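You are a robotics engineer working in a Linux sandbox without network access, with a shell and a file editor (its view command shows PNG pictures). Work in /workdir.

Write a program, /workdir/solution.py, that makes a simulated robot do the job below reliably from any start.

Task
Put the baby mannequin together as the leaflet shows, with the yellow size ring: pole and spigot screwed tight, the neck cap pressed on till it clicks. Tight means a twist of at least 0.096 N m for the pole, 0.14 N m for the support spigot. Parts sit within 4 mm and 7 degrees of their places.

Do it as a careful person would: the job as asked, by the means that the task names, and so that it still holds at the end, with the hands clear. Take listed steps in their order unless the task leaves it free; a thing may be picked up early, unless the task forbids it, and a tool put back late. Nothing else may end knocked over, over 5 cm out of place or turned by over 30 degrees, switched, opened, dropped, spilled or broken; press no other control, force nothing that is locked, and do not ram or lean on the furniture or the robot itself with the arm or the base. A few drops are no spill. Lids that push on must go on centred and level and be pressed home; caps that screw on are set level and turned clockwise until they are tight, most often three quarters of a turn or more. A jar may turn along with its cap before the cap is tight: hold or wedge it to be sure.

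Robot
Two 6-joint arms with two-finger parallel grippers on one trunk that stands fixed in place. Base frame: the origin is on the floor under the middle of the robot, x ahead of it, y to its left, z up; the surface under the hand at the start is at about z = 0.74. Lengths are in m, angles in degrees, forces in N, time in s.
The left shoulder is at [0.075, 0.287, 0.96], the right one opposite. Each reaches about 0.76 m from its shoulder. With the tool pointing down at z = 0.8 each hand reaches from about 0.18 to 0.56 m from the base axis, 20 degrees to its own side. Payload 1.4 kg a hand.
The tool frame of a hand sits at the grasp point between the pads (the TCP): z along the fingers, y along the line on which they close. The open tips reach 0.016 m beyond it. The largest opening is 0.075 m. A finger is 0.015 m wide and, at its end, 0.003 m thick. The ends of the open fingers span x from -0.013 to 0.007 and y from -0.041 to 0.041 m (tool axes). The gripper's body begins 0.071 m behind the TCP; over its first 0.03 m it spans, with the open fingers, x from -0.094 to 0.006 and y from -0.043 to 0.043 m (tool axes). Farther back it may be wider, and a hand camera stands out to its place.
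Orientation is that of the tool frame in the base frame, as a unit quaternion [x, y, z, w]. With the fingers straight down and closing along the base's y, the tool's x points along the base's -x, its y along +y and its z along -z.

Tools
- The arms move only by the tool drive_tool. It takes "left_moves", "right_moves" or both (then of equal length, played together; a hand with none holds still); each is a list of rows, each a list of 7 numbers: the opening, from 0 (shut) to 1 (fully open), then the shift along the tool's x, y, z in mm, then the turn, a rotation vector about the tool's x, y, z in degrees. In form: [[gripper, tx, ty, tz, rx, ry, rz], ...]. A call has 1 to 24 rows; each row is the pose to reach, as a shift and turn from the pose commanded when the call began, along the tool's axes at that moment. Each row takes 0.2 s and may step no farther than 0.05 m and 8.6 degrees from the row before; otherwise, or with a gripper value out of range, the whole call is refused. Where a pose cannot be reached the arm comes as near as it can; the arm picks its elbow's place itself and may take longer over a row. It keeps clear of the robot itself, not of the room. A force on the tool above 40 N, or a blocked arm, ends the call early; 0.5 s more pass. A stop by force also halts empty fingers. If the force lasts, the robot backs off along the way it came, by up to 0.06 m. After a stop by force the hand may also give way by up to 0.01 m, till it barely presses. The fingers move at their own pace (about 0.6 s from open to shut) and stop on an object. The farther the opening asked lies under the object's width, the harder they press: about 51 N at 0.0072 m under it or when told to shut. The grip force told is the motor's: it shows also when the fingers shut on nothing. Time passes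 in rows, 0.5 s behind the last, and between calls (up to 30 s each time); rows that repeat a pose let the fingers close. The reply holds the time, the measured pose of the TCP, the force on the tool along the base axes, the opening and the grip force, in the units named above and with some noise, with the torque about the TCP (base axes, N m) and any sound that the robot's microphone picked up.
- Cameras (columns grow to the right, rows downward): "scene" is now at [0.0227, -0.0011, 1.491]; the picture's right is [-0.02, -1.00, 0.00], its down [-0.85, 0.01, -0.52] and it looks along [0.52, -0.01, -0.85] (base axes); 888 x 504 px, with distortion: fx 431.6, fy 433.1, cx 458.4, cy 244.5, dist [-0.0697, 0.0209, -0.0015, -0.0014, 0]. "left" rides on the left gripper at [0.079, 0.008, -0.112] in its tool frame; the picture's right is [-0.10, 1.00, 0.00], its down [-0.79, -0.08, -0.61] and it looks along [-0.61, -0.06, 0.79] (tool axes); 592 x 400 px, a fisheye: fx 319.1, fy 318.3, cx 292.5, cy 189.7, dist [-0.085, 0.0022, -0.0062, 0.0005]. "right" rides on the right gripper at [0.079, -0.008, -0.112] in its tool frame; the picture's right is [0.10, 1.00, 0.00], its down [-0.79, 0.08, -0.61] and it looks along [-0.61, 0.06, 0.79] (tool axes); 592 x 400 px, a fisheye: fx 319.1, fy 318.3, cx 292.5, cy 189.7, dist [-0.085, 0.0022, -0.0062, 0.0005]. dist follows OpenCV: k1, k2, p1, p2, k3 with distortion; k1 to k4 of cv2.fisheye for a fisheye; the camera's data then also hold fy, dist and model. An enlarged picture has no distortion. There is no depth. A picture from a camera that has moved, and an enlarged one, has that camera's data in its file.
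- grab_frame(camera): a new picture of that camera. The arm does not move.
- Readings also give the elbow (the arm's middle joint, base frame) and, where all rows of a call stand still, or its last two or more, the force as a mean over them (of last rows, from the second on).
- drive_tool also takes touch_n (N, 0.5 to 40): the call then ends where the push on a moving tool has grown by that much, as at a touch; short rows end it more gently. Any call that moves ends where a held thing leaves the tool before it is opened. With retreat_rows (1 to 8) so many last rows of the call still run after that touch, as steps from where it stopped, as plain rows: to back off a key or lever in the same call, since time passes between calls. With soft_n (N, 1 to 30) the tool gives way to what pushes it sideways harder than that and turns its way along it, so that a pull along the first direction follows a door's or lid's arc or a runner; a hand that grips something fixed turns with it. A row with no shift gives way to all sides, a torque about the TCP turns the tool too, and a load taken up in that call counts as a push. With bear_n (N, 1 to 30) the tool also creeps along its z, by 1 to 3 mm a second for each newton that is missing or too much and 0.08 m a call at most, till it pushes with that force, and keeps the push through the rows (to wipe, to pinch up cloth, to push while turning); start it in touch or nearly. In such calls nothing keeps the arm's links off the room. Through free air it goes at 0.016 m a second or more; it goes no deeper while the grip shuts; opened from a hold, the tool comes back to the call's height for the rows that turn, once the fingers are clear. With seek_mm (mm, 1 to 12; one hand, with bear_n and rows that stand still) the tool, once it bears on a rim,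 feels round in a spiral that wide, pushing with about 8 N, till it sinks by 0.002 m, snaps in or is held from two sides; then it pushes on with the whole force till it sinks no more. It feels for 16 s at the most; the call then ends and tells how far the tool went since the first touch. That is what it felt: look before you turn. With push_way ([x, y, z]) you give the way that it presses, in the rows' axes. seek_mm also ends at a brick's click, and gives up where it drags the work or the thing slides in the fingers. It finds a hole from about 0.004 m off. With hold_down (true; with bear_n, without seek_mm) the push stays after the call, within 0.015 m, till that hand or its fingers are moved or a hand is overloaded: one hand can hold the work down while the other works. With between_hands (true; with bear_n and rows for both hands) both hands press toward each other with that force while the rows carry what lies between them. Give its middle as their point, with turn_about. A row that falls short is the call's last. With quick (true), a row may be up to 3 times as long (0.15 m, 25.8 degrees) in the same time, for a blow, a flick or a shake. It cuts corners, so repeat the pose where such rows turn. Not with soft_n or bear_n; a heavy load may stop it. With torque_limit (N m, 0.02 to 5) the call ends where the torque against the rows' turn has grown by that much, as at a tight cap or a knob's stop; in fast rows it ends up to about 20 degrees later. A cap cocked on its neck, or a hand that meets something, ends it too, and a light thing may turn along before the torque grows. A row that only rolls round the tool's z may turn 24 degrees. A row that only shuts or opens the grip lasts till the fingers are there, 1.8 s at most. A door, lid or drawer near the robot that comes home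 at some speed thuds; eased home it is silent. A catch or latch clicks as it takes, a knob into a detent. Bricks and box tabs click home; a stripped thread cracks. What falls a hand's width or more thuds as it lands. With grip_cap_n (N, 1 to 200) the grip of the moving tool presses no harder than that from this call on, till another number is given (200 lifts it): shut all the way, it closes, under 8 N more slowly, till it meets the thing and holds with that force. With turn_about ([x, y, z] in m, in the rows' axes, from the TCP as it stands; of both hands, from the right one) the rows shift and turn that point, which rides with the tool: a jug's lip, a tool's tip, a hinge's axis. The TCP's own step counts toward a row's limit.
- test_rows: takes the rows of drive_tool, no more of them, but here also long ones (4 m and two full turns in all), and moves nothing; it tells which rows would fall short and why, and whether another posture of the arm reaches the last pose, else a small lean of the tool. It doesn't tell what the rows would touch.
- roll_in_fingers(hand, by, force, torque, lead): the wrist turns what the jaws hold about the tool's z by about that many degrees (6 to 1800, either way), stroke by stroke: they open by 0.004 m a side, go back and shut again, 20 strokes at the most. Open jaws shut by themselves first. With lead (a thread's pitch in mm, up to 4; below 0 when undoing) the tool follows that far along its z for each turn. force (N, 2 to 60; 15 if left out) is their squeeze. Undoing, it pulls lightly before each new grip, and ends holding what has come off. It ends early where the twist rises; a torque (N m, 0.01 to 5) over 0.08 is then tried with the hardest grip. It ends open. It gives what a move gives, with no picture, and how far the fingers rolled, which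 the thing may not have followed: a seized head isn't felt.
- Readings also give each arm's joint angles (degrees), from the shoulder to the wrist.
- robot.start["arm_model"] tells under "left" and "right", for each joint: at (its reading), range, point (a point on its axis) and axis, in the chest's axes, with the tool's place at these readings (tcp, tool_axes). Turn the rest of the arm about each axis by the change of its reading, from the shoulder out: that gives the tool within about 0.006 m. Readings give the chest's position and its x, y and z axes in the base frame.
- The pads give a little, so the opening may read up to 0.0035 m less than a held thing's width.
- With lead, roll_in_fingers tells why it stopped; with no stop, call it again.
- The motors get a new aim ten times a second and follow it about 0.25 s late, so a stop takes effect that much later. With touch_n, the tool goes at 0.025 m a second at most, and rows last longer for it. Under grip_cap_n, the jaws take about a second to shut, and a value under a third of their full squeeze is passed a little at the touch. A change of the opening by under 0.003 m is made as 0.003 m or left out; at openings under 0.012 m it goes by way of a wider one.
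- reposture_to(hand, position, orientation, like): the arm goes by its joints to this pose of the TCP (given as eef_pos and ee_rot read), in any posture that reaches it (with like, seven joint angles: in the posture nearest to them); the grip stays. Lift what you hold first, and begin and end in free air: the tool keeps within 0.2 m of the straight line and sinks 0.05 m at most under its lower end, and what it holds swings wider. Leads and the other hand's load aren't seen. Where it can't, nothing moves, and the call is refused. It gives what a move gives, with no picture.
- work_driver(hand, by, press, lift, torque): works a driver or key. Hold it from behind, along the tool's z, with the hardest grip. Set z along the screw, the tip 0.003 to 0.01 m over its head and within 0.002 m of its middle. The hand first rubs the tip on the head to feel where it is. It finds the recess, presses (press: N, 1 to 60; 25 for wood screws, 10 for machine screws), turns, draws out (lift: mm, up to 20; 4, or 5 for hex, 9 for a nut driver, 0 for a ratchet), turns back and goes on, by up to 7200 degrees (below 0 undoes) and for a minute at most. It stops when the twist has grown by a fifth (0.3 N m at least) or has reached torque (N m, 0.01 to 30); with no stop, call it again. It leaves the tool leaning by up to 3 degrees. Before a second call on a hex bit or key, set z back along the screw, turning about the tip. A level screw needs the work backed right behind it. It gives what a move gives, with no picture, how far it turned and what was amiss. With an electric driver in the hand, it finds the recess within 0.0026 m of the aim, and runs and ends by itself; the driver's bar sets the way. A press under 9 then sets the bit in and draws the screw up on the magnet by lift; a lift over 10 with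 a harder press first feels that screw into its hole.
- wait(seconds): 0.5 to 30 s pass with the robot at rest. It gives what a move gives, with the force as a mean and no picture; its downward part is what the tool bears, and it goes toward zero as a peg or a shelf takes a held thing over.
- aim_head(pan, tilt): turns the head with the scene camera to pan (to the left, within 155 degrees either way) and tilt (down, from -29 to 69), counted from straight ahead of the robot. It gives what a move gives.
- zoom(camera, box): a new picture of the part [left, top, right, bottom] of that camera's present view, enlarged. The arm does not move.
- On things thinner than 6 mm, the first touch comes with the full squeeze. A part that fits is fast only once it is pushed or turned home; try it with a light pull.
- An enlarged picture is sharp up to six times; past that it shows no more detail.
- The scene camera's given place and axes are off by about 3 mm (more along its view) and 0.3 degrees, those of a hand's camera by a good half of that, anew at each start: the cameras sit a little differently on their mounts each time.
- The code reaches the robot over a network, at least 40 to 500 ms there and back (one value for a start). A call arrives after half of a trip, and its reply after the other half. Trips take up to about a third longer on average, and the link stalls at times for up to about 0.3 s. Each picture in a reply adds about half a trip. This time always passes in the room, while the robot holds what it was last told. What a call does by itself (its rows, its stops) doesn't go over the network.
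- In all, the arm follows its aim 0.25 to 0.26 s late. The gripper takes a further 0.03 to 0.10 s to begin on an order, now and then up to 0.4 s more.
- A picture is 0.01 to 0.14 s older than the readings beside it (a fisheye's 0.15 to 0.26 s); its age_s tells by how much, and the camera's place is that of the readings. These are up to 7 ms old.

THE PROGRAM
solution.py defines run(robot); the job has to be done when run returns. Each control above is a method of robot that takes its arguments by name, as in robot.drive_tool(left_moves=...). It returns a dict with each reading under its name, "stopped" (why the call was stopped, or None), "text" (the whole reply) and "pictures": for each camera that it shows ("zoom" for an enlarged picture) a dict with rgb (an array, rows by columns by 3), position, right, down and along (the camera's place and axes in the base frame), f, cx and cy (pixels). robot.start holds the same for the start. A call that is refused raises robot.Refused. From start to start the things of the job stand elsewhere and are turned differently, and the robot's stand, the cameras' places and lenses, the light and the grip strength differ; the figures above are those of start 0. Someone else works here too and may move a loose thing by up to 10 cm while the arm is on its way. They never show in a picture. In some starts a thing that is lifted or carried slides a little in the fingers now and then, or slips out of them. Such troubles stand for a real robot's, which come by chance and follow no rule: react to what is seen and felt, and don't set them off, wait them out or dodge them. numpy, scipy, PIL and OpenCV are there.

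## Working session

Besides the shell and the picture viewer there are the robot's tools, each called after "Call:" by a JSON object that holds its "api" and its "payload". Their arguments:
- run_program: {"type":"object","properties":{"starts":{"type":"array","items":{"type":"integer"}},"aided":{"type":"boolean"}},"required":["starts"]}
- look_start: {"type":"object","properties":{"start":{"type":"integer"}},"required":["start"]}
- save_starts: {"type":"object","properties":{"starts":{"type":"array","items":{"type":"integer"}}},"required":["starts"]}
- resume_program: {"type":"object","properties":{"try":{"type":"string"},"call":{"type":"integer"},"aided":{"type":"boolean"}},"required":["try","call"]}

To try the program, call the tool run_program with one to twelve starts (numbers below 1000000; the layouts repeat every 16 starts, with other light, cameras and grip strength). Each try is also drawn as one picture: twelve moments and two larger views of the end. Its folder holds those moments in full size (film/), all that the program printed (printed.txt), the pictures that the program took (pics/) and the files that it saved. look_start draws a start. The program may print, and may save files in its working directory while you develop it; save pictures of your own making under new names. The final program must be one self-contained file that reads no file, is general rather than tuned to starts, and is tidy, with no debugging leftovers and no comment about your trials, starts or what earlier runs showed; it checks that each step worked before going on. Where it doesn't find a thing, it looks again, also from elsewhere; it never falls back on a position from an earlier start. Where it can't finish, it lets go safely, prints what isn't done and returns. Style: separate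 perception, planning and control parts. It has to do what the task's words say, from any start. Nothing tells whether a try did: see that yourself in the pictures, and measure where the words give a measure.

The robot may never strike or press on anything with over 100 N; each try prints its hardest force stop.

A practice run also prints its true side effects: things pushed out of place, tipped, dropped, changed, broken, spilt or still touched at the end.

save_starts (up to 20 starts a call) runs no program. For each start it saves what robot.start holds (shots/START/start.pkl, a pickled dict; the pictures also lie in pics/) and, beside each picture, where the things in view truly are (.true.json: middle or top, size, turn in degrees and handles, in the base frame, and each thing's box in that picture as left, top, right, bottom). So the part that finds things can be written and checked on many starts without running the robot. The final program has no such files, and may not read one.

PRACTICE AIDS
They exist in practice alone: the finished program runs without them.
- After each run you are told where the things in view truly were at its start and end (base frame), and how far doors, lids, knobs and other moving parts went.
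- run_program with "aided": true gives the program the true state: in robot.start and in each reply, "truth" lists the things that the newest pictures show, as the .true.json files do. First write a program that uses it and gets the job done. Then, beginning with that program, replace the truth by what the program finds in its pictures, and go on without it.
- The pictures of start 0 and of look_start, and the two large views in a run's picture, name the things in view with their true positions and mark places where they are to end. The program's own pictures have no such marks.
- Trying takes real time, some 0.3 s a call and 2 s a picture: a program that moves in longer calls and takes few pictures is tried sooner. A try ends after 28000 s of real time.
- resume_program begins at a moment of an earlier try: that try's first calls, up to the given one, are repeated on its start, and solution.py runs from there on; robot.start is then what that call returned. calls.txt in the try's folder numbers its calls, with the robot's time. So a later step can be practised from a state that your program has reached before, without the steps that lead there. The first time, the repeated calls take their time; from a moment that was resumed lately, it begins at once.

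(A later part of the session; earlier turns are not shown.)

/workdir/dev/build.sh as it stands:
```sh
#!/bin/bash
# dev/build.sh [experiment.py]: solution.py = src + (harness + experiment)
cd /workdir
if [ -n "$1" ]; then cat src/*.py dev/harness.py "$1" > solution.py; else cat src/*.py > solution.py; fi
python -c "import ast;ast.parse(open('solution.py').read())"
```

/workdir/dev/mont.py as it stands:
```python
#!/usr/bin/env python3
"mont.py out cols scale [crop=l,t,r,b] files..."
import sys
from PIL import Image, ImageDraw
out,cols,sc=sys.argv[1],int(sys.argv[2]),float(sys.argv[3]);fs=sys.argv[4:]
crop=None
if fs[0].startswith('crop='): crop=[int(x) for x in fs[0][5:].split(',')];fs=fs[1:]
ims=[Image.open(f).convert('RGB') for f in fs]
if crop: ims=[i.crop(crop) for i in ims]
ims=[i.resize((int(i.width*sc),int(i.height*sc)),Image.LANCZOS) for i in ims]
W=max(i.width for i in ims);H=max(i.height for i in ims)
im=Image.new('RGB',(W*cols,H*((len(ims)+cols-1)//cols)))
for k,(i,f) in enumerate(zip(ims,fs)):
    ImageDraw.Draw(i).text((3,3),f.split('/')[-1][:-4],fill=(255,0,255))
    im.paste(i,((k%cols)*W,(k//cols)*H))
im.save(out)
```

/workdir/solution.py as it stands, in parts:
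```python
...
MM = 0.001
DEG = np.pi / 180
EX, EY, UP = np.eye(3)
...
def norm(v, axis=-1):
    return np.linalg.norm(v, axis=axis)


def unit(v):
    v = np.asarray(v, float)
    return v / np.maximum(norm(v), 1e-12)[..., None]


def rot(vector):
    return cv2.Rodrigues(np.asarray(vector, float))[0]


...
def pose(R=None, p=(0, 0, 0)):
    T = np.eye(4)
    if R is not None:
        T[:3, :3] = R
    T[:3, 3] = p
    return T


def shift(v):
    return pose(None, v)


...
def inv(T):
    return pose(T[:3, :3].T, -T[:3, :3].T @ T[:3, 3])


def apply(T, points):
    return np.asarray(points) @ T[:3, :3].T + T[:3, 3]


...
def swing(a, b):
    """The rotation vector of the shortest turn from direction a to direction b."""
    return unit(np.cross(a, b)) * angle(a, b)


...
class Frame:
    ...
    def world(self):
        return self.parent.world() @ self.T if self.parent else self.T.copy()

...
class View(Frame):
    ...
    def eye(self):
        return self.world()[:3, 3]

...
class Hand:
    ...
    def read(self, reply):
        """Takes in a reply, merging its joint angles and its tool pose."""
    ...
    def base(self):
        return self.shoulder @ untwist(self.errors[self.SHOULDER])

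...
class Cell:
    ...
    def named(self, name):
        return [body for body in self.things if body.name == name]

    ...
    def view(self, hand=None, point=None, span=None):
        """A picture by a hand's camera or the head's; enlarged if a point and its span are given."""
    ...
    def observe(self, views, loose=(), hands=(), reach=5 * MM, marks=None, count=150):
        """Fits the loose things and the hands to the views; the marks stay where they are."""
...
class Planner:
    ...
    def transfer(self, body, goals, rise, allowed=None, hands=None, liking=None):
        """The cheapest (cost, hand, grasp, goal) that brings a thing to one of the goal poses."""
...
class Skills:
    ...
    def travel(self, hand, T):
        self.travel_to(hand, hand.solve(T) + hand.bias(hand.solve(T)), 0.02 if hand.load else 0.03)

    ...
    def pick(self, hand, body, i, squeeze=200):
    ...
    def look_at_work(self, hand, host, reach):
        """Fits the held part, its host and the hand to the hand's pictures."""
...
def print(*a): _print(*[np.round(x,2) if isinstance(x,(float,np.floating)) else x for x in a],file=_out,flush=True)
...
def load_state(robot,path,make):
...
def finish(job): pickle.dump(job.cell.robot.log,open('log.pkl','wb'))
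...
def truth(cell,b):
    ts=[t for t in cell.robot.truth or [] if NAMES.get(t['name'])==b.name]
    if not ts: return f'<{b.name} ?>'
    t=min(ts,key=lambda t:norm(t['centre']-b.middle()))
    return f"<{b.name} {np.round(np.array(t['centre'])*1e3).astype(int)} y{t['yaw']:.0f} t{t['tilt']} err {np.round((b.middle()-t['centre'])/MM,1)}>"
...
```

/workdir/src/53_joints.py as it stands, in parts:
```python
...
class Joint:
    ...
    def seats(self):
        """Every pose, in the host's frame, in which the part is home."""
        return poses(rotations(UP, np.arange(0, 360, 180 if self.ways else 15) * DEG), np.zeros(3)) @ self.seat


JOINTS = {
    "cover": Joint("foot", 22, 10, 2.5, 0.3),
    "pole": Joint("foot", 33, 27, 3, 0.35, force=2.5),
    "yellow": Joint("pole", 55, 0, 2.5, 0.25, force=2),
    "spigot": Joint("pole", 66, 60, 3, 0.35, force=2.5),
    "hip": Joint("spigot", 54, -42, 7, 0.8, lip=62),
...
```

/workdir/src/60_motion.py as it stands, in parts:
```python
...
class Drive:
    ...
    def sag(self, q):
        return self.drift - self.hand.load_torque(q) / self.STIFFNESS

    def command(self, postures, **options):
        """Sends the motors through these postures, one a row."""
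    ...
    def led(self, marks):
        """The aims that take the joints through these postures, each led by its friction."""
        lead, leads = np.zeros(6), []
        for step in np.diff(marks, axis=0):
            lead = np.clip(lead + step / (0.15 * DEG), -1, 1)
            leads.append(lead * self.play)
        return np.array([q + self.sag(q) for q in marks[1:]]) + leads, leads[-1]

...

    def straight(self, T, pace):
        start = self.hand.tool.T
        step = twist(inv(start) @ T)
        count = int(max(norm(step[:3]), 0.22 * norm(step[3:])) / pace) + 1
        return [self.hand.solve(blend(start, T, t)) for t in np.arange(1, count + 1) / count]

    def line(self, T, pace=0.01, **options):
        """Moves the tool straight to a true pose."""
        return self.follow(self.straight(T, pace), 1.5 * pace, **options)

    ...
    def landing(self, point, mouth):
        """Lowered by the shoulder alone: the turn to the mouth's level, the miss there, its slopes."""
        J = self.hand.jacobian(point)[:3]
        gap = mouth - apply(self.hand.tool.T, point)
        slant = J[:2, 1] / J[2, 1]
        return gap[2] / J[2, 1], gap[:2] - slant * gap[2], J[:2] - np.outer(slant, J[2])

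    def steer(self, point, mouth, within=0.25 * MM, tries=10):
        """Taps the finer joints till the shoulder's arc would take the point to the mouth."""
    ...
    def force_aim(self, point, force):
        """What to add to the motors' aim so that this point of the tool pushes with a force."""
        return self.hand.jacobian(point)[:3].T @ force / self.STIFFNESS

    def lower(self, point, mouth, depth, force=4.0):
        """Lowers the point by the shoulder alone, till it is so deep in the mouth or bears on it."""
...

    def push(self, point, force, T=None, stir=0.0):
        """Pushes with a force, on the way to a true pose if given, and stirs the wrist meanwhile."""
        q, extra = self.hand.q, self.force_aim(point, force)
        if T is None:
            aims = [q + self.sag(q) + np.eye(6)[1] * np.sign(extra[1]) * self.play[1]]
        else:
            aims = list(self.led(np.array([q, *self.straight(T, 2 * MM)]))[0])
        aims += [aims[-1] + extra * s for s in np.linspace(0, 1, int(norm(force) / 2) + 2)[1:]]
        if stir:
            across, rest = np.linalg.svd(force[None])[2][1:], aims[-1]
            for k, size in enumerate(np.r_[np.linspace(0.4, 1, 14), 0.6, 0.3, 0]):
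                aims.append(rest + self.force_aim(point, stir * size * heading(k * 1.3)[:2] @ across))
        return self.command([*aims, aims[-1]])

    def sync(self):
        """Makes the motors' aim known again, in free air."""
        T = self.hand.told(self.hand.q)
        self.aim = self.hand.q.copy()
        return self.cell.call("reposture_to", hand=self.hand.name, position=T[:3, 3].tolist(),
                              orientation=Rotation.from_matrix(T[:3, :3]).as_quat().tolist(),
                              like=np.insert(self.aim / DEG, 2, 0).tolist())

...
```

```bash
cd /workdir && cat $(ls -d runs/* | tail -1)/out.txt | cut -c1-200
```

```text
<pole [407   8 795] y-8 t0 err [ 1.7 -0.7 -0.6]>
mount yellow 0.36 right 51 [-0. -0. -1.]
pick look [  0.86 202.11] [  0.83 355.3 ]
pick look [  0.87 203.11] [  0.84 350.8 ]
after trim [ 0.56  0.28 -0.5  -0.94 -0.71  3.19]
width 31.7 34.0 50.6
  look [[0.71, 78.96], [0.72, 121.74], [0.81, 80.88], [0.63, 9.1], [0.35, 6.17], [0.51, 10.19]] in hand [ -0.17  -0.87   0.12 -12.17  -3.73  -4.15]
  look [[0.73, 78.57], [0.72, 120.99], [0.58, 7.23], [0.31, 4.28]] in hand [-0.05  0.17 -0.23  1.16  1.81 -1.51]
  at [ 1.79 -2.83  8.08] miss [0.17 4.43] askew [ 0.47  0.48 -0.01] 438
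  look [[0.72, 77.04], [0.72, 120.94], [0.63, 7.88], [0.36, 5.56]] in hand [-0.01  0.07 -0.15  0.44 -0.18  1.02]
  at [ 2.38  3.31 10.92] miss [ 0.18 -1.19] askew [ 0.1   1.25 -0.01] 442
  look [[0.7, 75.14], [0.71, 119.32], [0.65, 7.83], [0.33, 4.59]] in hand [-0.   -0.   -0.04 -1.08  0.25  1.24]
  at [ 2.82  2.17 11.3 ] miss [-0.18  0.02] askew [ 0.32  1.28 -0.01] 446
  lowered False [-0.53  0.32 -2.12] [-2.4 -2.6  5.2] <yellow [408   8 826] y-160 t2 err [-0.5  0.5 -2.2]>
  stirred False [-0.58  0.9  -1.89] [-2.  -1.8  5.3] <yellow [408   8 826] y-161 t2 err [-0.5  1.1 -1.9]>
  look [[0.72, 72.76], [0.67, 107.06], [0.47, 9.78], [0.23, 4.91]] in hand [-0.25  0.71  0.05 -9.43  0.42 -3.15]
  at [-3.64 -1.42  0.66] miss [3.81 1.56] askew [ 0.09 -1.02  0.  ] 454
  look [[0.7, 72.56], [0.67, 108.12], [0.41, 7.53], [0.31, 5.98]] in hand [-0.05 -0.02  0.01 -1.82  2.16 -1.66]
  at [ 0.78 -0.16  1.52] miss [-0.39  0.47] askew [-0.99 -0.43  0.02] 461
  look [[0.69, 72.15], [0.67, 108.31], [0.42, 7.83], [0.29, 5.66]] in hand [ 0.   -0.02  0.03 -0.59  0.77 -0.88]
  at [ 0.86 -0.07  1.51] miss [-0.48  0.38] askew [-0.87 -0.26  0.02] 470
  look [[0.74, 75.12], [0.67, 106.45], [0.56, 13.33], [0.29, 6.33]] in hand [-0.01  0.02 -0.05 -0.14 -0.05 -1.4 ]
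  at [0.21 0.14 1.03] miss [0.06 0.08] askew [-0.63 -0.02  0.01] 476
  lowered False [ 0.31 -0.06 -0.55] [-1.8 -3.   5.4] <yellow [408   8 826] y-164 t2 err [ 0.4 -0.2 -0.6]>
  stirred False [ 0.31  0.09 -0.53] [-2.4 -2.7  6. ] <yellow [408   8 826] y-164 t2 err [ 0.4 -0.1 -0.6]>
  look [[0.72, 71.6], [0.69, 108.38], [0.46, 7.83], [0.3, 5.91]] in hand [ 0.01  0.05 -0.05  1.9  -0.76 -1.32]
  at [-2.44 -1.19  4.64] miss [3.6  2.15] askew [ 0.59 -0.47 -0.01] 484
  look [[0.7, 72.65], [0.69, 111.08], [0.46, 7.63], [0.25, 4.55]] in hand [-0.02 -0.01 -0.02  0.72  0.31 -1.68]
  at [1.18 1.07 4.74] miss [-0.01 -0.09] askew [ 0.16  0.28 -0.  ] 493
  lowered False [-1.18 -0.31 -0.13] [-1.9 -2.1  6.1] <yellow [407   8 826] y-165 t2 err [-0.1 -0.3 -0.2]>
  stirred False [-1.54  0.34 -0.28] [-2.3 -1.7  6.1] <yellow [407   8 826] y-165 t2 err [-0.4  0.3 -0.3]>
  look [[0.7, 69.1], [0.69, 106.54], [0.55, 11.0], [0.22, 4.58]] in hand [ 0.02  0.05 -0.03  1.03 -2.02 -2.51]
  at [-2.77 -0.43  2.34] miss [3.37 0.92] askew [ 0.49 -0.79 -0.01] 501
  look [[0.7, 72.82], [0.68, 110.13], [0.44, 7.71], [0.28, 5.37]] in hand [ 0.01  0.    0.02  0.96  0.7  -0.22]
  at [1.35 0.1  2.74] miss [-0.65  0.47] askew [-0.24 -0.35  0.01] 508
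  look [[0.71, 74.17], [0.67, 107.25], [0.52, 9.58], [0.29, 5.72]] in hand [-0.02 -0.04  0.05  0.26  0.04  0.07]
  at [0.59 0.64 3.12] miss [0.2 0. ] askew [-0.44 -0.57  0.01] 512
  lowered False [ 0.19  0.39 -0.58] [-2.  -1.8  6.8] <yellow [408   9 826] y-165 t2 err [ 0.4 -0.7 -0.6]>
  stirred False [-0.28  0.72 -0.79] [-4.3 -3.9  6.1] <yellow [408   9 826] y-165 t3 err [-0.1 -0.4 -0.8]>
  look [[0.7, 71.2], [0.71, 114.29], [0.41, 6.84], [0.22, 4.18]] in hand [ 0.01  0.02 -0.03  1.46 -0.23 -0.95]
  at [-2.37 -1.9   4.33] miss [3.46 2.8 ] askew [ 0.19 -0.34 -0.  ] 520
  look [[0.73, 75.69], [0.7, 114.17], [0.53, 8.96], [0.28, 5.05]] in hand [ 0.01  0.04 -0.    2.06  1.23 -0.23]
  at [1.53 1.12 6.39] miss [0.04 0.17] askew [-0.37  0.5   0.01] 523
  lowered False [ 0.19 -0.18 -0.77] [-1.8 -2.5  6.5] <yellow [408   8 826] y-165 t2 err [ 0.2 -0.2 -0.7]>
  stirred False [ 0.22  0.47 -0.71] [-0.7 -0.5  5.7] <yellow [408   9 826] y-165 t2 err [ 0.3 -0.5 -0.6]>
  look [[0.7, 69.75], [0.67, 105.56], [0.43, 8.36], [0.28, 5.68]] in hand [ 0.   -0.    0.01 -1.2  -0.37 -0.76]
  at [-2.3  -1.52  2.78] miss [3.01 2.1 ] askew [ 0.42 -0.66 -0.01] 531
  look [[0.69, 71.8], [0.68, 109.9], [0.43, 7.99], [0.32, 6.25]] in hand [-0.01 -0.02  0.03  0.57 -0.67 -1.94]
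  at [1.63 1.23 3.09] miss [-0.86 -0.59] askew [-0.03  0.24  0.  ] 543
  look [[0.69, 71.9], [0.68, 110.44], [0.5, 8.78], [0.29, 5.68]] in hand [-0.02  0.02 -0.04  0.32 -0.41 -1.04]
  at [1.21 0.87 3.29] miss [-0.38 -0.2 ] askew [ 0.06  0.08 -0.  ] 549
  look [[0.69, 71.99], [0.67, 108.49], [0.48, 9.51], [0.33, 6.26]] in hand [ 0.02  0.04 -0.04  0.88 -0.08 -1.21]
  at [0.91 0.75 3.96] miss [0.08 0.06] askew [ 0.17 -0.04 -0.  ] 553
  lowered False [ 0.03  0.73 -0.91] [-1.2 -1.7  6.7] <yellow [408   9 826] y-165 t2 err [ 0.1 -0.3 -1. ]>
  stirred False [ 0.01  0.82 -1.05] [-3.2 -3.8  6.8] <yellow [408   9 826] y-165 t2 err [ 0.1 -0.2 -1.1]>
```

```bash
cd /workdir; ls runs/021_start0/*.jpg | wc -l; rm -f /tmp/a.png; python dev/mont.py /tmp/a.png 1 1 runs/021_start0/work_yellow_1.jpg runs/021_start0/work_yellow_8.jpg
```

```text
19
```

View /tmp/a.png

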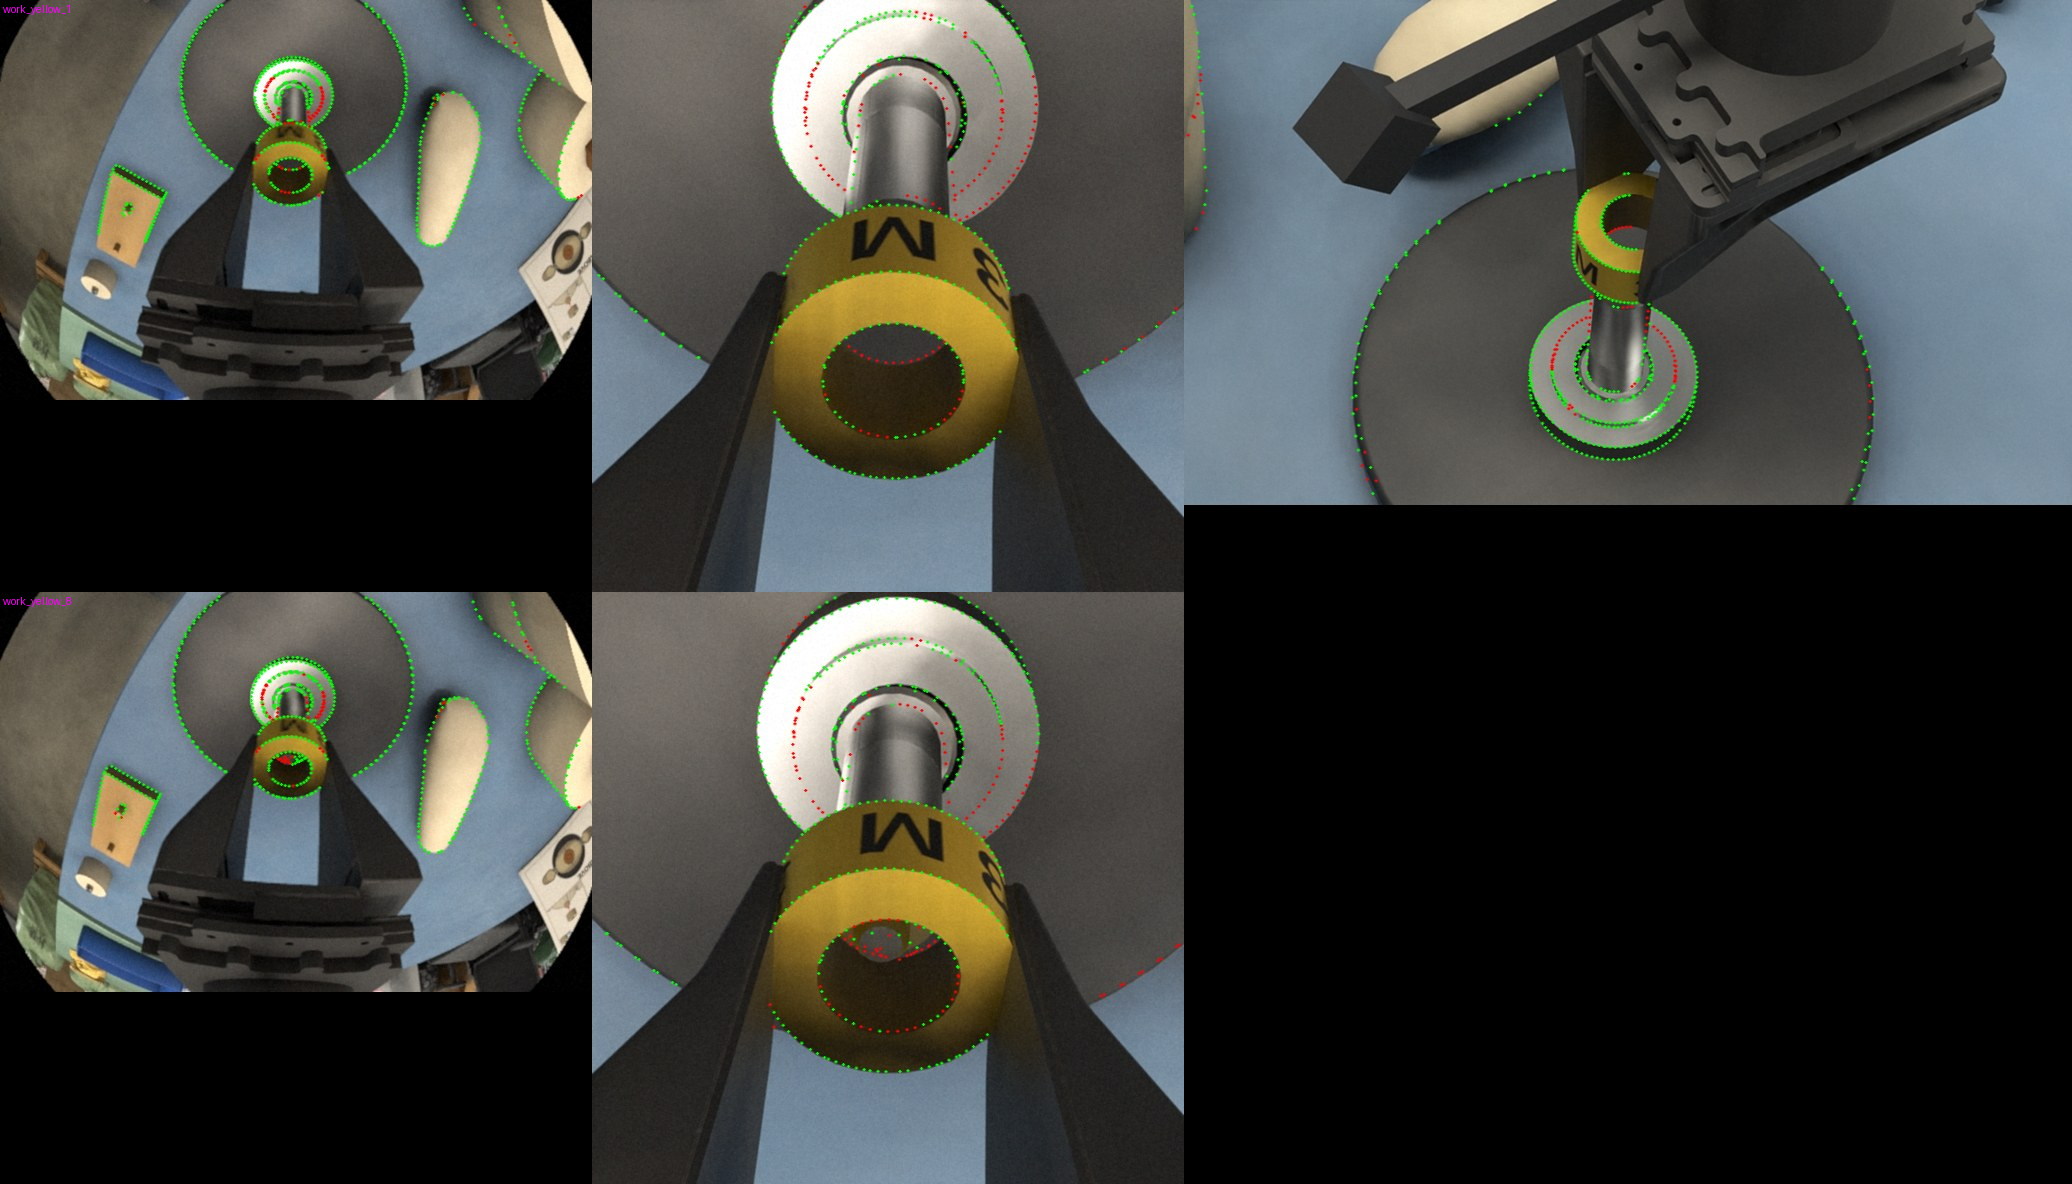

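```bash
cd /workdir && export OMP_NUM_THREADS=1 OPENBLAS_NUM_THREADS=1
python - <<'E'
s=open('src/60_motion.py').read()
a=s.index("    def push(self");b=s.index("    def sync(self")
s=s[:a]+'''    def push(self, point, force, path=(), sway=np.zeros(3), pace=1.2 * MM):
        """Pushes with a force while heading through true poses, swaying by a force meanwhile."""
        q, start, marks = self.hand.q, self.hand.tool.T, []
        extra = self.force_aim(point, force)
        for T in path:
            marks += self.straight(T, pace, start)
            start = T
        if marks:
            aims = self.led(np.array([q, *marks]))[0]
        else:
            aims = np.tile(q + self.sag(q) + np.eye(6)[1] * np.sign(extra[1]) * self.play[1],
                           (int(norm(force) / 2) + 2, 1))
        rows = np.arange(1, len(aims) + 1)[:, None]
        aims = aims + extra * np.minimum(2 * rows / norm(force), 1) + self.force_aim(point, sway) * np.sin(rows * np.pi / 3)
        rest = aims[-1] - self.force_aim(point, sway) * np.sin(len(aims) * np.pi / 3)
        return self.command([*aims, rest])

'''+s[b:]
s=s.replace('''    def straight(self, T, pace):
        start = self.hand.tool.T
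''','''    def straight(self, T, pace, start=None):
        start = self.hand.tool.T if start is None else start
''')
open('src/60_motion.py','w').write(s)
E
cat >> exp/e1.py <<'E'
def hook_trial(job,hand,host,seat,tilt,delta,error,side=2.5,down=3.,sway=1.5,stay=False):
    c=job.cell;body=hand.load;d=job.drives[hand];joint=JOINTS[body.name];n0=c.robot.n
    A=unit((host.world()[:3,3]-hand.base()[:3,3])*[1,1,0]);B=np.cross(UP,A)
    T=host.world()@seat;R=T[:3,:3] if joint.ways else rot(swing(body.world()[:3,2],T[:3,2]))@body.world()[:3,:3]
    lip=lambda:apply(body.T,joint.lip)
    mouth=lambda:apply(host.world()@seat,joint.lip)+UP*joint.travel
    def gap(): g=apply(hand.tool.T,lip())-mouth();return np.array([g@A,g@B,g[2]])/MM
    def tool(p,t): return pose(rot(B*t*DEG)@R,p)@shift(-joint.lip)@inv(body.T)
    off=(delta+error[0])*MM*A+error[1]*MM*B
    d.line(tool(mouth()+off+UP*.008+A*.003,tilt));msg=''
    for k in range(3):
        p=apply(body.world(),joint.lip);c.observe([c.view(hand),c.view(hand,p,.08)],[body,c.named('foot')[0]],[hand],2.5*MM,marks=[b for b in c.things if b.name!='cover'])
        if norm(d.landing(lip(),mouth()+off)[1])<.6*MM: break
        d.steer(lip(),mouth()+off,.4*MM)
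    d.lower(lip(),mouth()+off,joint.bite,3.);msg+=f' landed {gap()}'
    here=apply(hand.tool.T,lip());p1=here-A*(delta+.5)*MM-UP*.003
    d.push(lip(),-side*A-down*UP,[tool(p1,tilt)],B*sway,.6*MM);msg+=f' drawn {gap()}'
    here=apply(hand.tool.T,lip());d.push(lip(),-side*.6*A-down*UP,[tool(here-UP*.004,0)],B*sway,3*MM);msg+=f' righted {gap()}'
    ok=gap()[2]<-joint.bite/MM
    print('hook',ok,tilt,delta,error,c.robot.n-n0,msg,truth(c,body),truth(c,c.named('foot')[0])[:22])
    if not(ok and stay): d.line(shift(UP*(.015-gap()[2]*MM))@hand.tool.T,.004,free=False)
    return ok
def resume20(robot):
    job=load_state(robot,'/workdir/runs/020_start0/pole_axial.pkl',Skills);c=job.cell;c.robot.n=415
    c.named('pole')[0].T=shift(UP*22*MM);h=c.hands[0];d=job.drives[h];d.aim=h.q+d.sag(h.q)
    d.line(shift(UP*.05)@h.tool.T);d.sync();return job
def fetch(job,body,seats=None):
    joint=JOINTS[body.name];host=job.cell.named(joint.host)[0];rise=joint.travel+.02
    cost,hand,i,goal=job.planner.transfer(body,host.world()@(joint.seats() if seats is None else seats),rise);seat=inv(host.world())@goal
    job.pick(hand,body,i);job.travel(hand,shift(UP*rise)@goal@inv(body.T));job.look_at_work(hand,host,5*MM);return hand,host,seat,i
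E
cat exp/e1.py > /tmp/e.py; cat >> /tmp/e.py <<'E'
def run(robot):
    job=resume20(robot);c=job.cell;N=lambda n:c.named(n)[0]
    try:
        hand,host,seat,i=fetch(job,N('yellow'))
        for tilt,delta in((7,1.5),(11,2)):
            for e in ((0,0),(0,1),(0,-1),(1,0),(-1,0),(0,0)): hook_trial(job,hand,host,seat,tilt,delta,e)
    finally: finish(job)
E
dev/build.sh /tmp/e.py
```

```text
(no output)
```

Call:
{"api": "resume_program", "payload": {"try": "020_start0", "call": 415, "aided": true}}

```text
start 0: the program crashed; ended at 861 s after 155 calls; force stops 0; side effects: wj yellow ring is still touched; picture: runs/022_start0/film.png
truly, at the start (base frame, m): mannequin foot middle [0.409, 0.007, 0.756], turned 81.0 degrees; cover ring middle [0.497, -0.16, 0.746], turned -68.0 degrees; yellow size ring middle [0.408, -0.484, 0.749], turned 152.0 degrees; hip piece middle [0.462, 0.229, 0.807], turned -91.0 degrees; waist piece middle [0.61, 0.21, 0.787], turned 86.0 degrees; chest piece middle [0.45, 0.413, 0.809], turned 167.0 degrees; neck piece middle [0.362, -0.368, 0.761], turned 148.0 degrees; mannequin arm middle [0.601, -0.433, 0.763], turned 52.0 degrees; mannequin arm middle [0.546, 0.045, 0.762], turned -38.0 degrees; pole middle [0.419, -0.164, 0.749], turned -9.0 degrees; support spigot middle [0.61, -0.113, 0.752], turned 59.0 degrees; neck cap middle [0.511, -0.36, 0.753], turned -85.0 degrees; peg board middle [0.36, -0.222, 0.752], turned -83.0 degrees; blue size ring middle [0.472, -0.29, 0.749], turned -90.0 degrees; arm holder middle [0.63, -0.234, 0.817], turned -88.0 degrees
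truly, at the end (base frame, m): mannequin foot middle [0.471, 0.057, 0.756], turned 81.0 degrees; cover ring middle [0.47, 0.057, 0.756], turned 164.0 degrees; yellow size ring middle [0.465, 0.054, 0.826], turned -152.0 degrees; hip piece middle [0.462, 0.229, 0.807], turned -91.0 degrees; waist piece middle [0.61, 0.21, 0.787], turned 86.0 degrees; chest piece middle [0.45, 0.413, 0.809], turned 167.0 degrees; neck piece middle [0.362, -0.368, 0.761], turned 148.0 degrees; mannequin arm middle [0.601, -0.433, 0.763], turned 52.0 degrees; mannequin arm middle [0.571, 0.064, 0.762], turned -50.0 degrees; pole middle [0.471, 0.057, 0.795], turned -7.0 degrees; support spigot middle [0.61, -0.113, 0.752], turned 59.0 degrees; neck cap middle [0.511, -0.36, 0.753], turned -85.0 degrees; peg board middle [0.36, -0.222, 0.752], turned -83.0 degrees; arm holder middle [0.63, -0.234, 0.817], turned -88.0 degrees; blue size ring middle [0.472, -0.29, 0.749], turned -90.0 degrees
Traceback (most recent call last):
  File "solution.py", line 1738, in run
    for e in ((0,0),(0,1),(0,-1),(1,0),(-1,0),(0,0)): hook_trial(job,hand,host,seat,tilt,delta,e)
                                                      ~~~~~~~~~~^^^^^^^^^^^^^^^^^^^^^^^^^^^^^^^^^
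  File "solution.py", line 1719, in hook_trial
    d.push(lip(),-side*A-down*UP,[tool(p1,tilt)],B*sway,.6*MM);msg+=f' drawn {gap()}'
    ~~~~~~^^^^^^^^^^^^^^^^^^^^^^^^^^^^^^^^^^^^^^^^^^^^^^^^^^^^
  File "solution.py", line 1302, in push
    marks += self.straight(T, pace, start)
             ~~~~~~~~~~~~~^^^^^^^^^^^^^^^^
  File "solution.py", line 1229, in straight
    return [self.hand.solve(blend(start, T, t)) for t in np.arange(1, count + 1) / count]
            ~~~~~~~~~~~~~~~^^^^^^^^^^^^^^^^^^^^
  File "solution.py", line 777, in solve
    raise Trouble("a pose is out of reach")
<run_path>.Trouble: a pose is out of reach
```

```bash
cd /workdir && grep hook $(ls -d runs/* | tail -1)/out.txt | cut -c1-220
```

```text
hook True 7 1.5 (0, 0) 18  landed [ 1.46  1.08 -0.53] drawn [-1.86 -0.18 -8.78] righted [ -2.37  -0.77 -24.34] <yellow [407   7 801] y-168 t1 err [-0.5 -1.4  0.5]> <foot [407   7 756] y8
hook False 7 1.5 (0, 1) 15  landed [ 1.92  1.54 -0.65] drawn [ 0.07  0.72 -1.22] righted [ 0.79  0.65 -0.97] <yellow [407  10 826] y-168 t0 err [ 0.6 -1.3 -1.1]> <foot [407   7 756] y8
hook True 7 1.5 (0, -1) 18  landed [ 1.28 -1.06 -1.8 ] drawn [ -1.22  -0.51 -10.67] righted [ -1.94  -1.44 -25.32] <yellow [407   7 800] y-168 t1 err [ 0.  -1.9  0.6]> <foot [407   7 756] y8
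hook False 7 1.5 (1, 0) 8  landed [ 3.23  0.73 -1.85] drawn [ 1.34  0.57 -1.77] righted [ 1.97 -0.01 -1.11] <yellow [408   9 826] y-168 t0 err [ 0.7 -0.3 -1.2]> <foot [407   7 756] y8
hook True 7 1.5 (-1, 0) 17  landed [-0.35 -0.02 -4.39] drawn [ -1.6   -1.05 -11.58] righted [ -2.1   -1.24 -25.76] <yellow [407   7 800] y-168 t1 err [-0.1 -2.   0.2]> <foot [407   7 756] y8
hook True 7 1.5 (0, 0) 14  landed [ 1.81 -0.02 -1.72] drawn [ -1.84  -1.16 -11.1 ] righted [ -2.12  -1.31 -25.9 ] <yellow [407   7 800] y-169 t1 err [-0.2 -2.  -0. ]> <foot [407   7 756] y8
```

```bash
cd /workdir && cat > dev/showlog.py <<'E'
import pickle,sys,numpy as np
np.set_printoptions(precision=1,suppress=True,linewidth=200)
L=pickle.load(open(sys.argv[1]+'/log.pkl','rb'));h=sys.argv[2];a,b=int(sys.argv[3]),int(sys.argv[4]);names=sys.argv[5:]
for n,k,ar,r in L:
    if a<=n<=b:
        t=[(t['centre'],t['tilt']) for t in r.get('truth') or [] if any(x in t['name'] for x in names)]
        if h+'_eef_pos' in r: print(n,k[:5],len(ar.get(h+'_moves',[])),np.array(r[h+'_eef_pos'])*1e3,np.delete(r[h+'_joint angles'],2),np.array(r[h+'_force']),round(r[h+'_width']*1e3,1),r['stopped'] or '',t)
        else: print(n,k)
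E
python dev/showlog.py runs/022_start0 right 524 572 foot yellow | cut -c1-190
```

```text
524 zoom
525 drive 10 [403.1  23.7 837.9] [38.5 56.9 52.8 75.8 91.5 91.8] [-1.9 -1.   3.3] 30.7  [([0.407, 0.007, 0.756], 0), ([0.409, 0.01, 0.826], 8)]
526 drive 4 [403.2  23.2 837.4] [38.5 57.2 52.3 76.3 91.5 91.7] [-3.9 -4.   2.9] 30.7  [([0.407, 0.007, 0.756], 0), ([0.409, 0.01, 0.826], 9)]
527 drive 4 [403.2  23.7 837.2] [38.5 57.3 52.2 76.4 91.5 91.7] [-2.6 -2.4  3.8] 30.7  [([0.407, 0.007, 0.756], 0), ([0.409, 0.01, 0.826], 9)]
528 drive 11 [401.1  20.8 829.1] [38.6 55.6 57.2 72.5 92.  92.2] [5.2 5.5 3.3] 30.7  [([0.407, 0.007, 0.756], 0), ([0.408, 0.007, 0.815], 8)]
529 drive 12 [400.2  18.7 815.6] [38.2 47.8 74.6 55.6 91.3 91.7] [ 4.9  3.9 -0.8] 30.7  [([0.407, 0.007, 0.756], 0), ([0.407, 0.007, 0.8], 1)]
530 drive 14 [396.4  16.3 847.9] [38.3 45.4 71.2 62.2 91.4 91.8] [-1.7 -0.7 -1.8] 30.7  [([0.407, 0.007, 0.756], 0), ([0.403, 0.004, 0.833], 2)]
531 drive 11 [417.4  35.  844.1] [38.7 62.8 39.8 82.1 92.1 91.6] [-9.1 -7.6 -1.9] 30.7  [([0.419, 0.017, 0.756], 0), ([0.424, 0.02, 0.831], 7)]
532 grab_frame
533 zoom
534 drive 2 [414.8  34.2 841.3] [38.8 63.1 40.1 82.2 92.1 91.3] [-1.9 -2.  -2.1] 30.7  [([0.419, 0.017, 0.756], 0), ([0.421, 0.019, 0.827], 8)]
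535 drive 2 [414.5  34.2 841.2] [38.8 63.  40.3 82.1 92.  91.2] [-3.5 -2.9 -0.9] 30.7  [([0.419, 0.017, 0.756], 0), ([0.421, 0.019, 0.827], 8)]
536 drive 2 [415.1  34.2 841.7] [38.8 63.  40.2 82.  92.1 91.1] [-4.8 -4.2 -1.1] 30.7  [([0.419, 0.017, 0.756], 0), ([0.422, 0.019, 0.828], 8)]
537 drive 2 [419.1  37.6 845.5] [38.8 63.2 38.9 81.9 92.1 90.5] [-6.3 -5.6 -1.2] 30.7  [([0.421, 0.018, 0.756], 0), ([0.426, 0.023, 0.832], 7)]
538 drive 2 [419.2  37.4 845.9] [38.8 63.  39.  81.8 92.2 90. ] [-6.7 -7.4 -1.6] 30.7  [([0.421, 0.018, 0.756], 0), ([0.426, 0.023, 0.832], 7)]
539 drive 2 [424.3  44.2 847.9] [39.1 64.  36.7 81.5 92.3 89.7] [-7.1 -6.4 -2.5] 30.7  [([0.427, 0.023, 0.756], 0), ([0.431, 0.029, 0.834], 5)]
540 drive 2 [438.5  55.5 850.1] [39.1 66.1 31.9 80.4 92.4 88.9] [-4.6 -4.4  0.8] 30.7  [([0.441, 0.034, 0.756], 0), ([0.445, 0.04, 0.834], 2)]
541 drive 2 [454.3  67.6 856.1] [39.1 67.3 28.5 78.  92.5 87.6] [-8.4 -7.9 -1.1] 30.7  [([0.453, 0.043, 0.756], 0), ([0.456, 0.048, 0.832], 2)]
542 drive 3 [463.   72.2 856.3] [39.  68.9 25.3 77.6 92.9 87.1] [0.9 1.  0. ] 30.7  [([0.462, 0.05, 0.756], 0), ([0.466, 0.053, 0.836], 5)]
543 drive 3 [473.7  82.7 855.7] [39.1 71.9 20.  76.9 92.7 86.5] [-5.6 -4.6 -1.2] 30.7  [([0.471, 0.057, 0.756], 0), ([0.472, 0.061, 0.832], 8)]
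544 grab_frame
545 zoom
546 drive 3 [470.8  80.8 846.8] [39.1 72.8 20.1 77.1 92.5 86. ] [-4.  -3.1 -2. ] 30.7  [([0.471, 0.057, 0.756], 0), ([0.471, 0.06, 0.828], 7)]
547 drive 4 [471.3  81.6 849.6] [39.1 70.6 24.  74.7 92.4 85.6] [-8.  -6.  -0.4] 30.7  [([0.471, 0.057, 0.756], 0), ([0.47, 0.06, 0.827], 7)]
548 drive 2 [467.4  77.5 840.7] [39.  71.9 23.1 76.  92.4 85. ] [3.  1.7 1.9] 30.7  [([0.471, 0.057, 0.756], 0), ([0.47, 0.06, 0.827], 7)]
549 drive 3 [461.9  71.7 839.9] [38.9 70.4 26.1 75.9 92.3 83.8] [1.9 0.5 3.3] 30.7  [([0.471, 0.057, 0.756], 0), ([0.465, 0.056, 0.826], 5)]
550 drive 3 [464.   73.6 848.8] [38.9 69.  27.  75.  92.3 83.2] [-4.7 -2.8 -0.4] 30.7  [([0.471, 0.057, 0.756], 0), ([0.465, 0.055, 0.828], 5)]
551 drive 2 [465.6  75.6 858. ] [39.  68.2 26.6 75.  92.4 82.9] [-4.5 -3.5 -0.1] 30.7  [([0.471, 0.057, 0.756], 0), ([0.466, 0.056, 0.834], 6)]
552 drive 2 [463.2  73.5 851. ] [39.  68.7 27.  75.1 92.5 82.4] [-2.1 -2.1 -0.3] 30.7  [([0.471, 0.057, 0.756], 0), ([0.465, 0.055, 0.831], 5)]
553 drive 3 [473.9  82.3 867.1] [39.  70.3 20.9 76.  92.4 81.3] [-2.6 -2.7  0.5] 30.7  [([0.471, 0.057, 0.756], 0), ([0.471, 0.059, 0.84], 8)]
554 drive 2 [461.5  71.9 833.6] [39.  73.6 21.1 77.9 92.4 80.6] [-8.9 -6.2 -3. ] 30.7  [([0.471, 0.057, 0.756], 0), ([0.468, 0.057, 0.827], 7)]
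555 drive 3 [459.5  69.9 828.4] [39.  75.8 17.7 80.1 92.3 79.4] [-4.2 -3.1  1. ] 30.7  [([0.471, 0.057, 0.756], 0), ([0.467, 0.056, 0.826], 7)]
556 grab_frame
557 zoom
558 drive 2 [474.1  83.  858.9] [39.  73.7 15.8 77.9 92.2 79.3] [ 0.7 -0.8  6.7] 30.7  [([0.471, 0.057, 0.756], 0), ([0.467, 0.056, 0.826], 7)]
559 drive 2 [464.8  74.6 845.7] [38.8 69.7 26.3 74.1 91.6 78.7] [2.8 1.9 2. ] 30.7  [([0.471, 0.057, 0.756], 0), ([0.467, 0.056, 0.826], 6)]
560 drive 3 [459.6  69.8 843. ] [38.8 67.1 32.1 71.8 91.5 77.5] [-1.9 -2.  -1.4] 30.7  [([0.471, 0.057, 0.756], 0), ([0.465, 0.054, 0.826], 6)]
561 drive 2 [459.1  68.9 842.8] [38.7 66.  34.3 70.5 91.4 77.3] [1.7 0.4 1.8] 30.7  [([0.471, 0.057, 0.756], 0), ([0.465, 0.054, 0.826], 6)]
562 drive 2 [458.6  67.8 842.7] [38.6 64.5 37.4 68.5 91.3 76.9] [2.5 1.2 0.9] 30.7  [([0.471, 0.057, 0.756], 0), ([0.465, 0.054, 0.826], 6)]
563 drive 2 [458.   68.8 842.8] [38.7 63.8 38.8 67.4 91.2 76.6] [5.  2.8 3.7] 30.7  [([0.471, 0.057, 0.756], 0), ([0.465, 0.054, 0.826], 7)]
564 drive 2 [457.1  68.2 842.4] [38.7 62.9 40.5 66.3 91.2 76.3] [-0.5 -0.6  0.3] 30.7  [([0.471, 0.057, 0.756], 0), ([0.465, 0.054, 0.826], 7)]
565 drive 2 [457.9  68.2 842.6] [38.6 62.6 41.1 65.7 91.2 76. ] [4.8 2.4 3.8] 30.7  [([0.471, 0.057, 0.756], 0), ([0.465, 0.054, 0.826], 7)]
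566 drive 2 [456.9  66.8 842.5] [38.6 62.  42.3 65.  91.1 75.4] [-2.9 -1.7 -0.3] 30.7  [([0.471, 0.057, 0.756], 0), ([0.465, 0.054, 0.826], 7)]
567 drive 2 [457.2  67.8 842.7] [38.5 61.8 42.7 64.5 90.7 75. ] [2.8 1.  1.1] 30.7  [([0.471, 0.057, 0.756], 0), ([0.465, 0.054, 0.826], 8)]
568 drive 5 [457.6  67.9 841.9] [38.5 61.9 42.8 64.2 90.6 75. ] [4.  3.  7.8] 30.7  [([0.471, 0.057, 0.756], 0), ([0.465, 0.054, 0.826], 8)]
569 drive 4 [457.2  67.8 841.4] [38.5 61.6 43.5 63.7 90.6 75. ] [1.6 0.7 6. ] 30.7  [([0.471, 0.057, 0.756], 0), ([0.465, 0.054, 0.826], 8)]
570 drive 4 [456.5  67.5 840.9] [38.5 61.2 44.5 63.1 90.7 75. ] [-1.9 -3.1  5.7] 30.7  [([0.471, 0.057, 0.756], 0), ([0.465, 0.054, 0.826], 8)]
```

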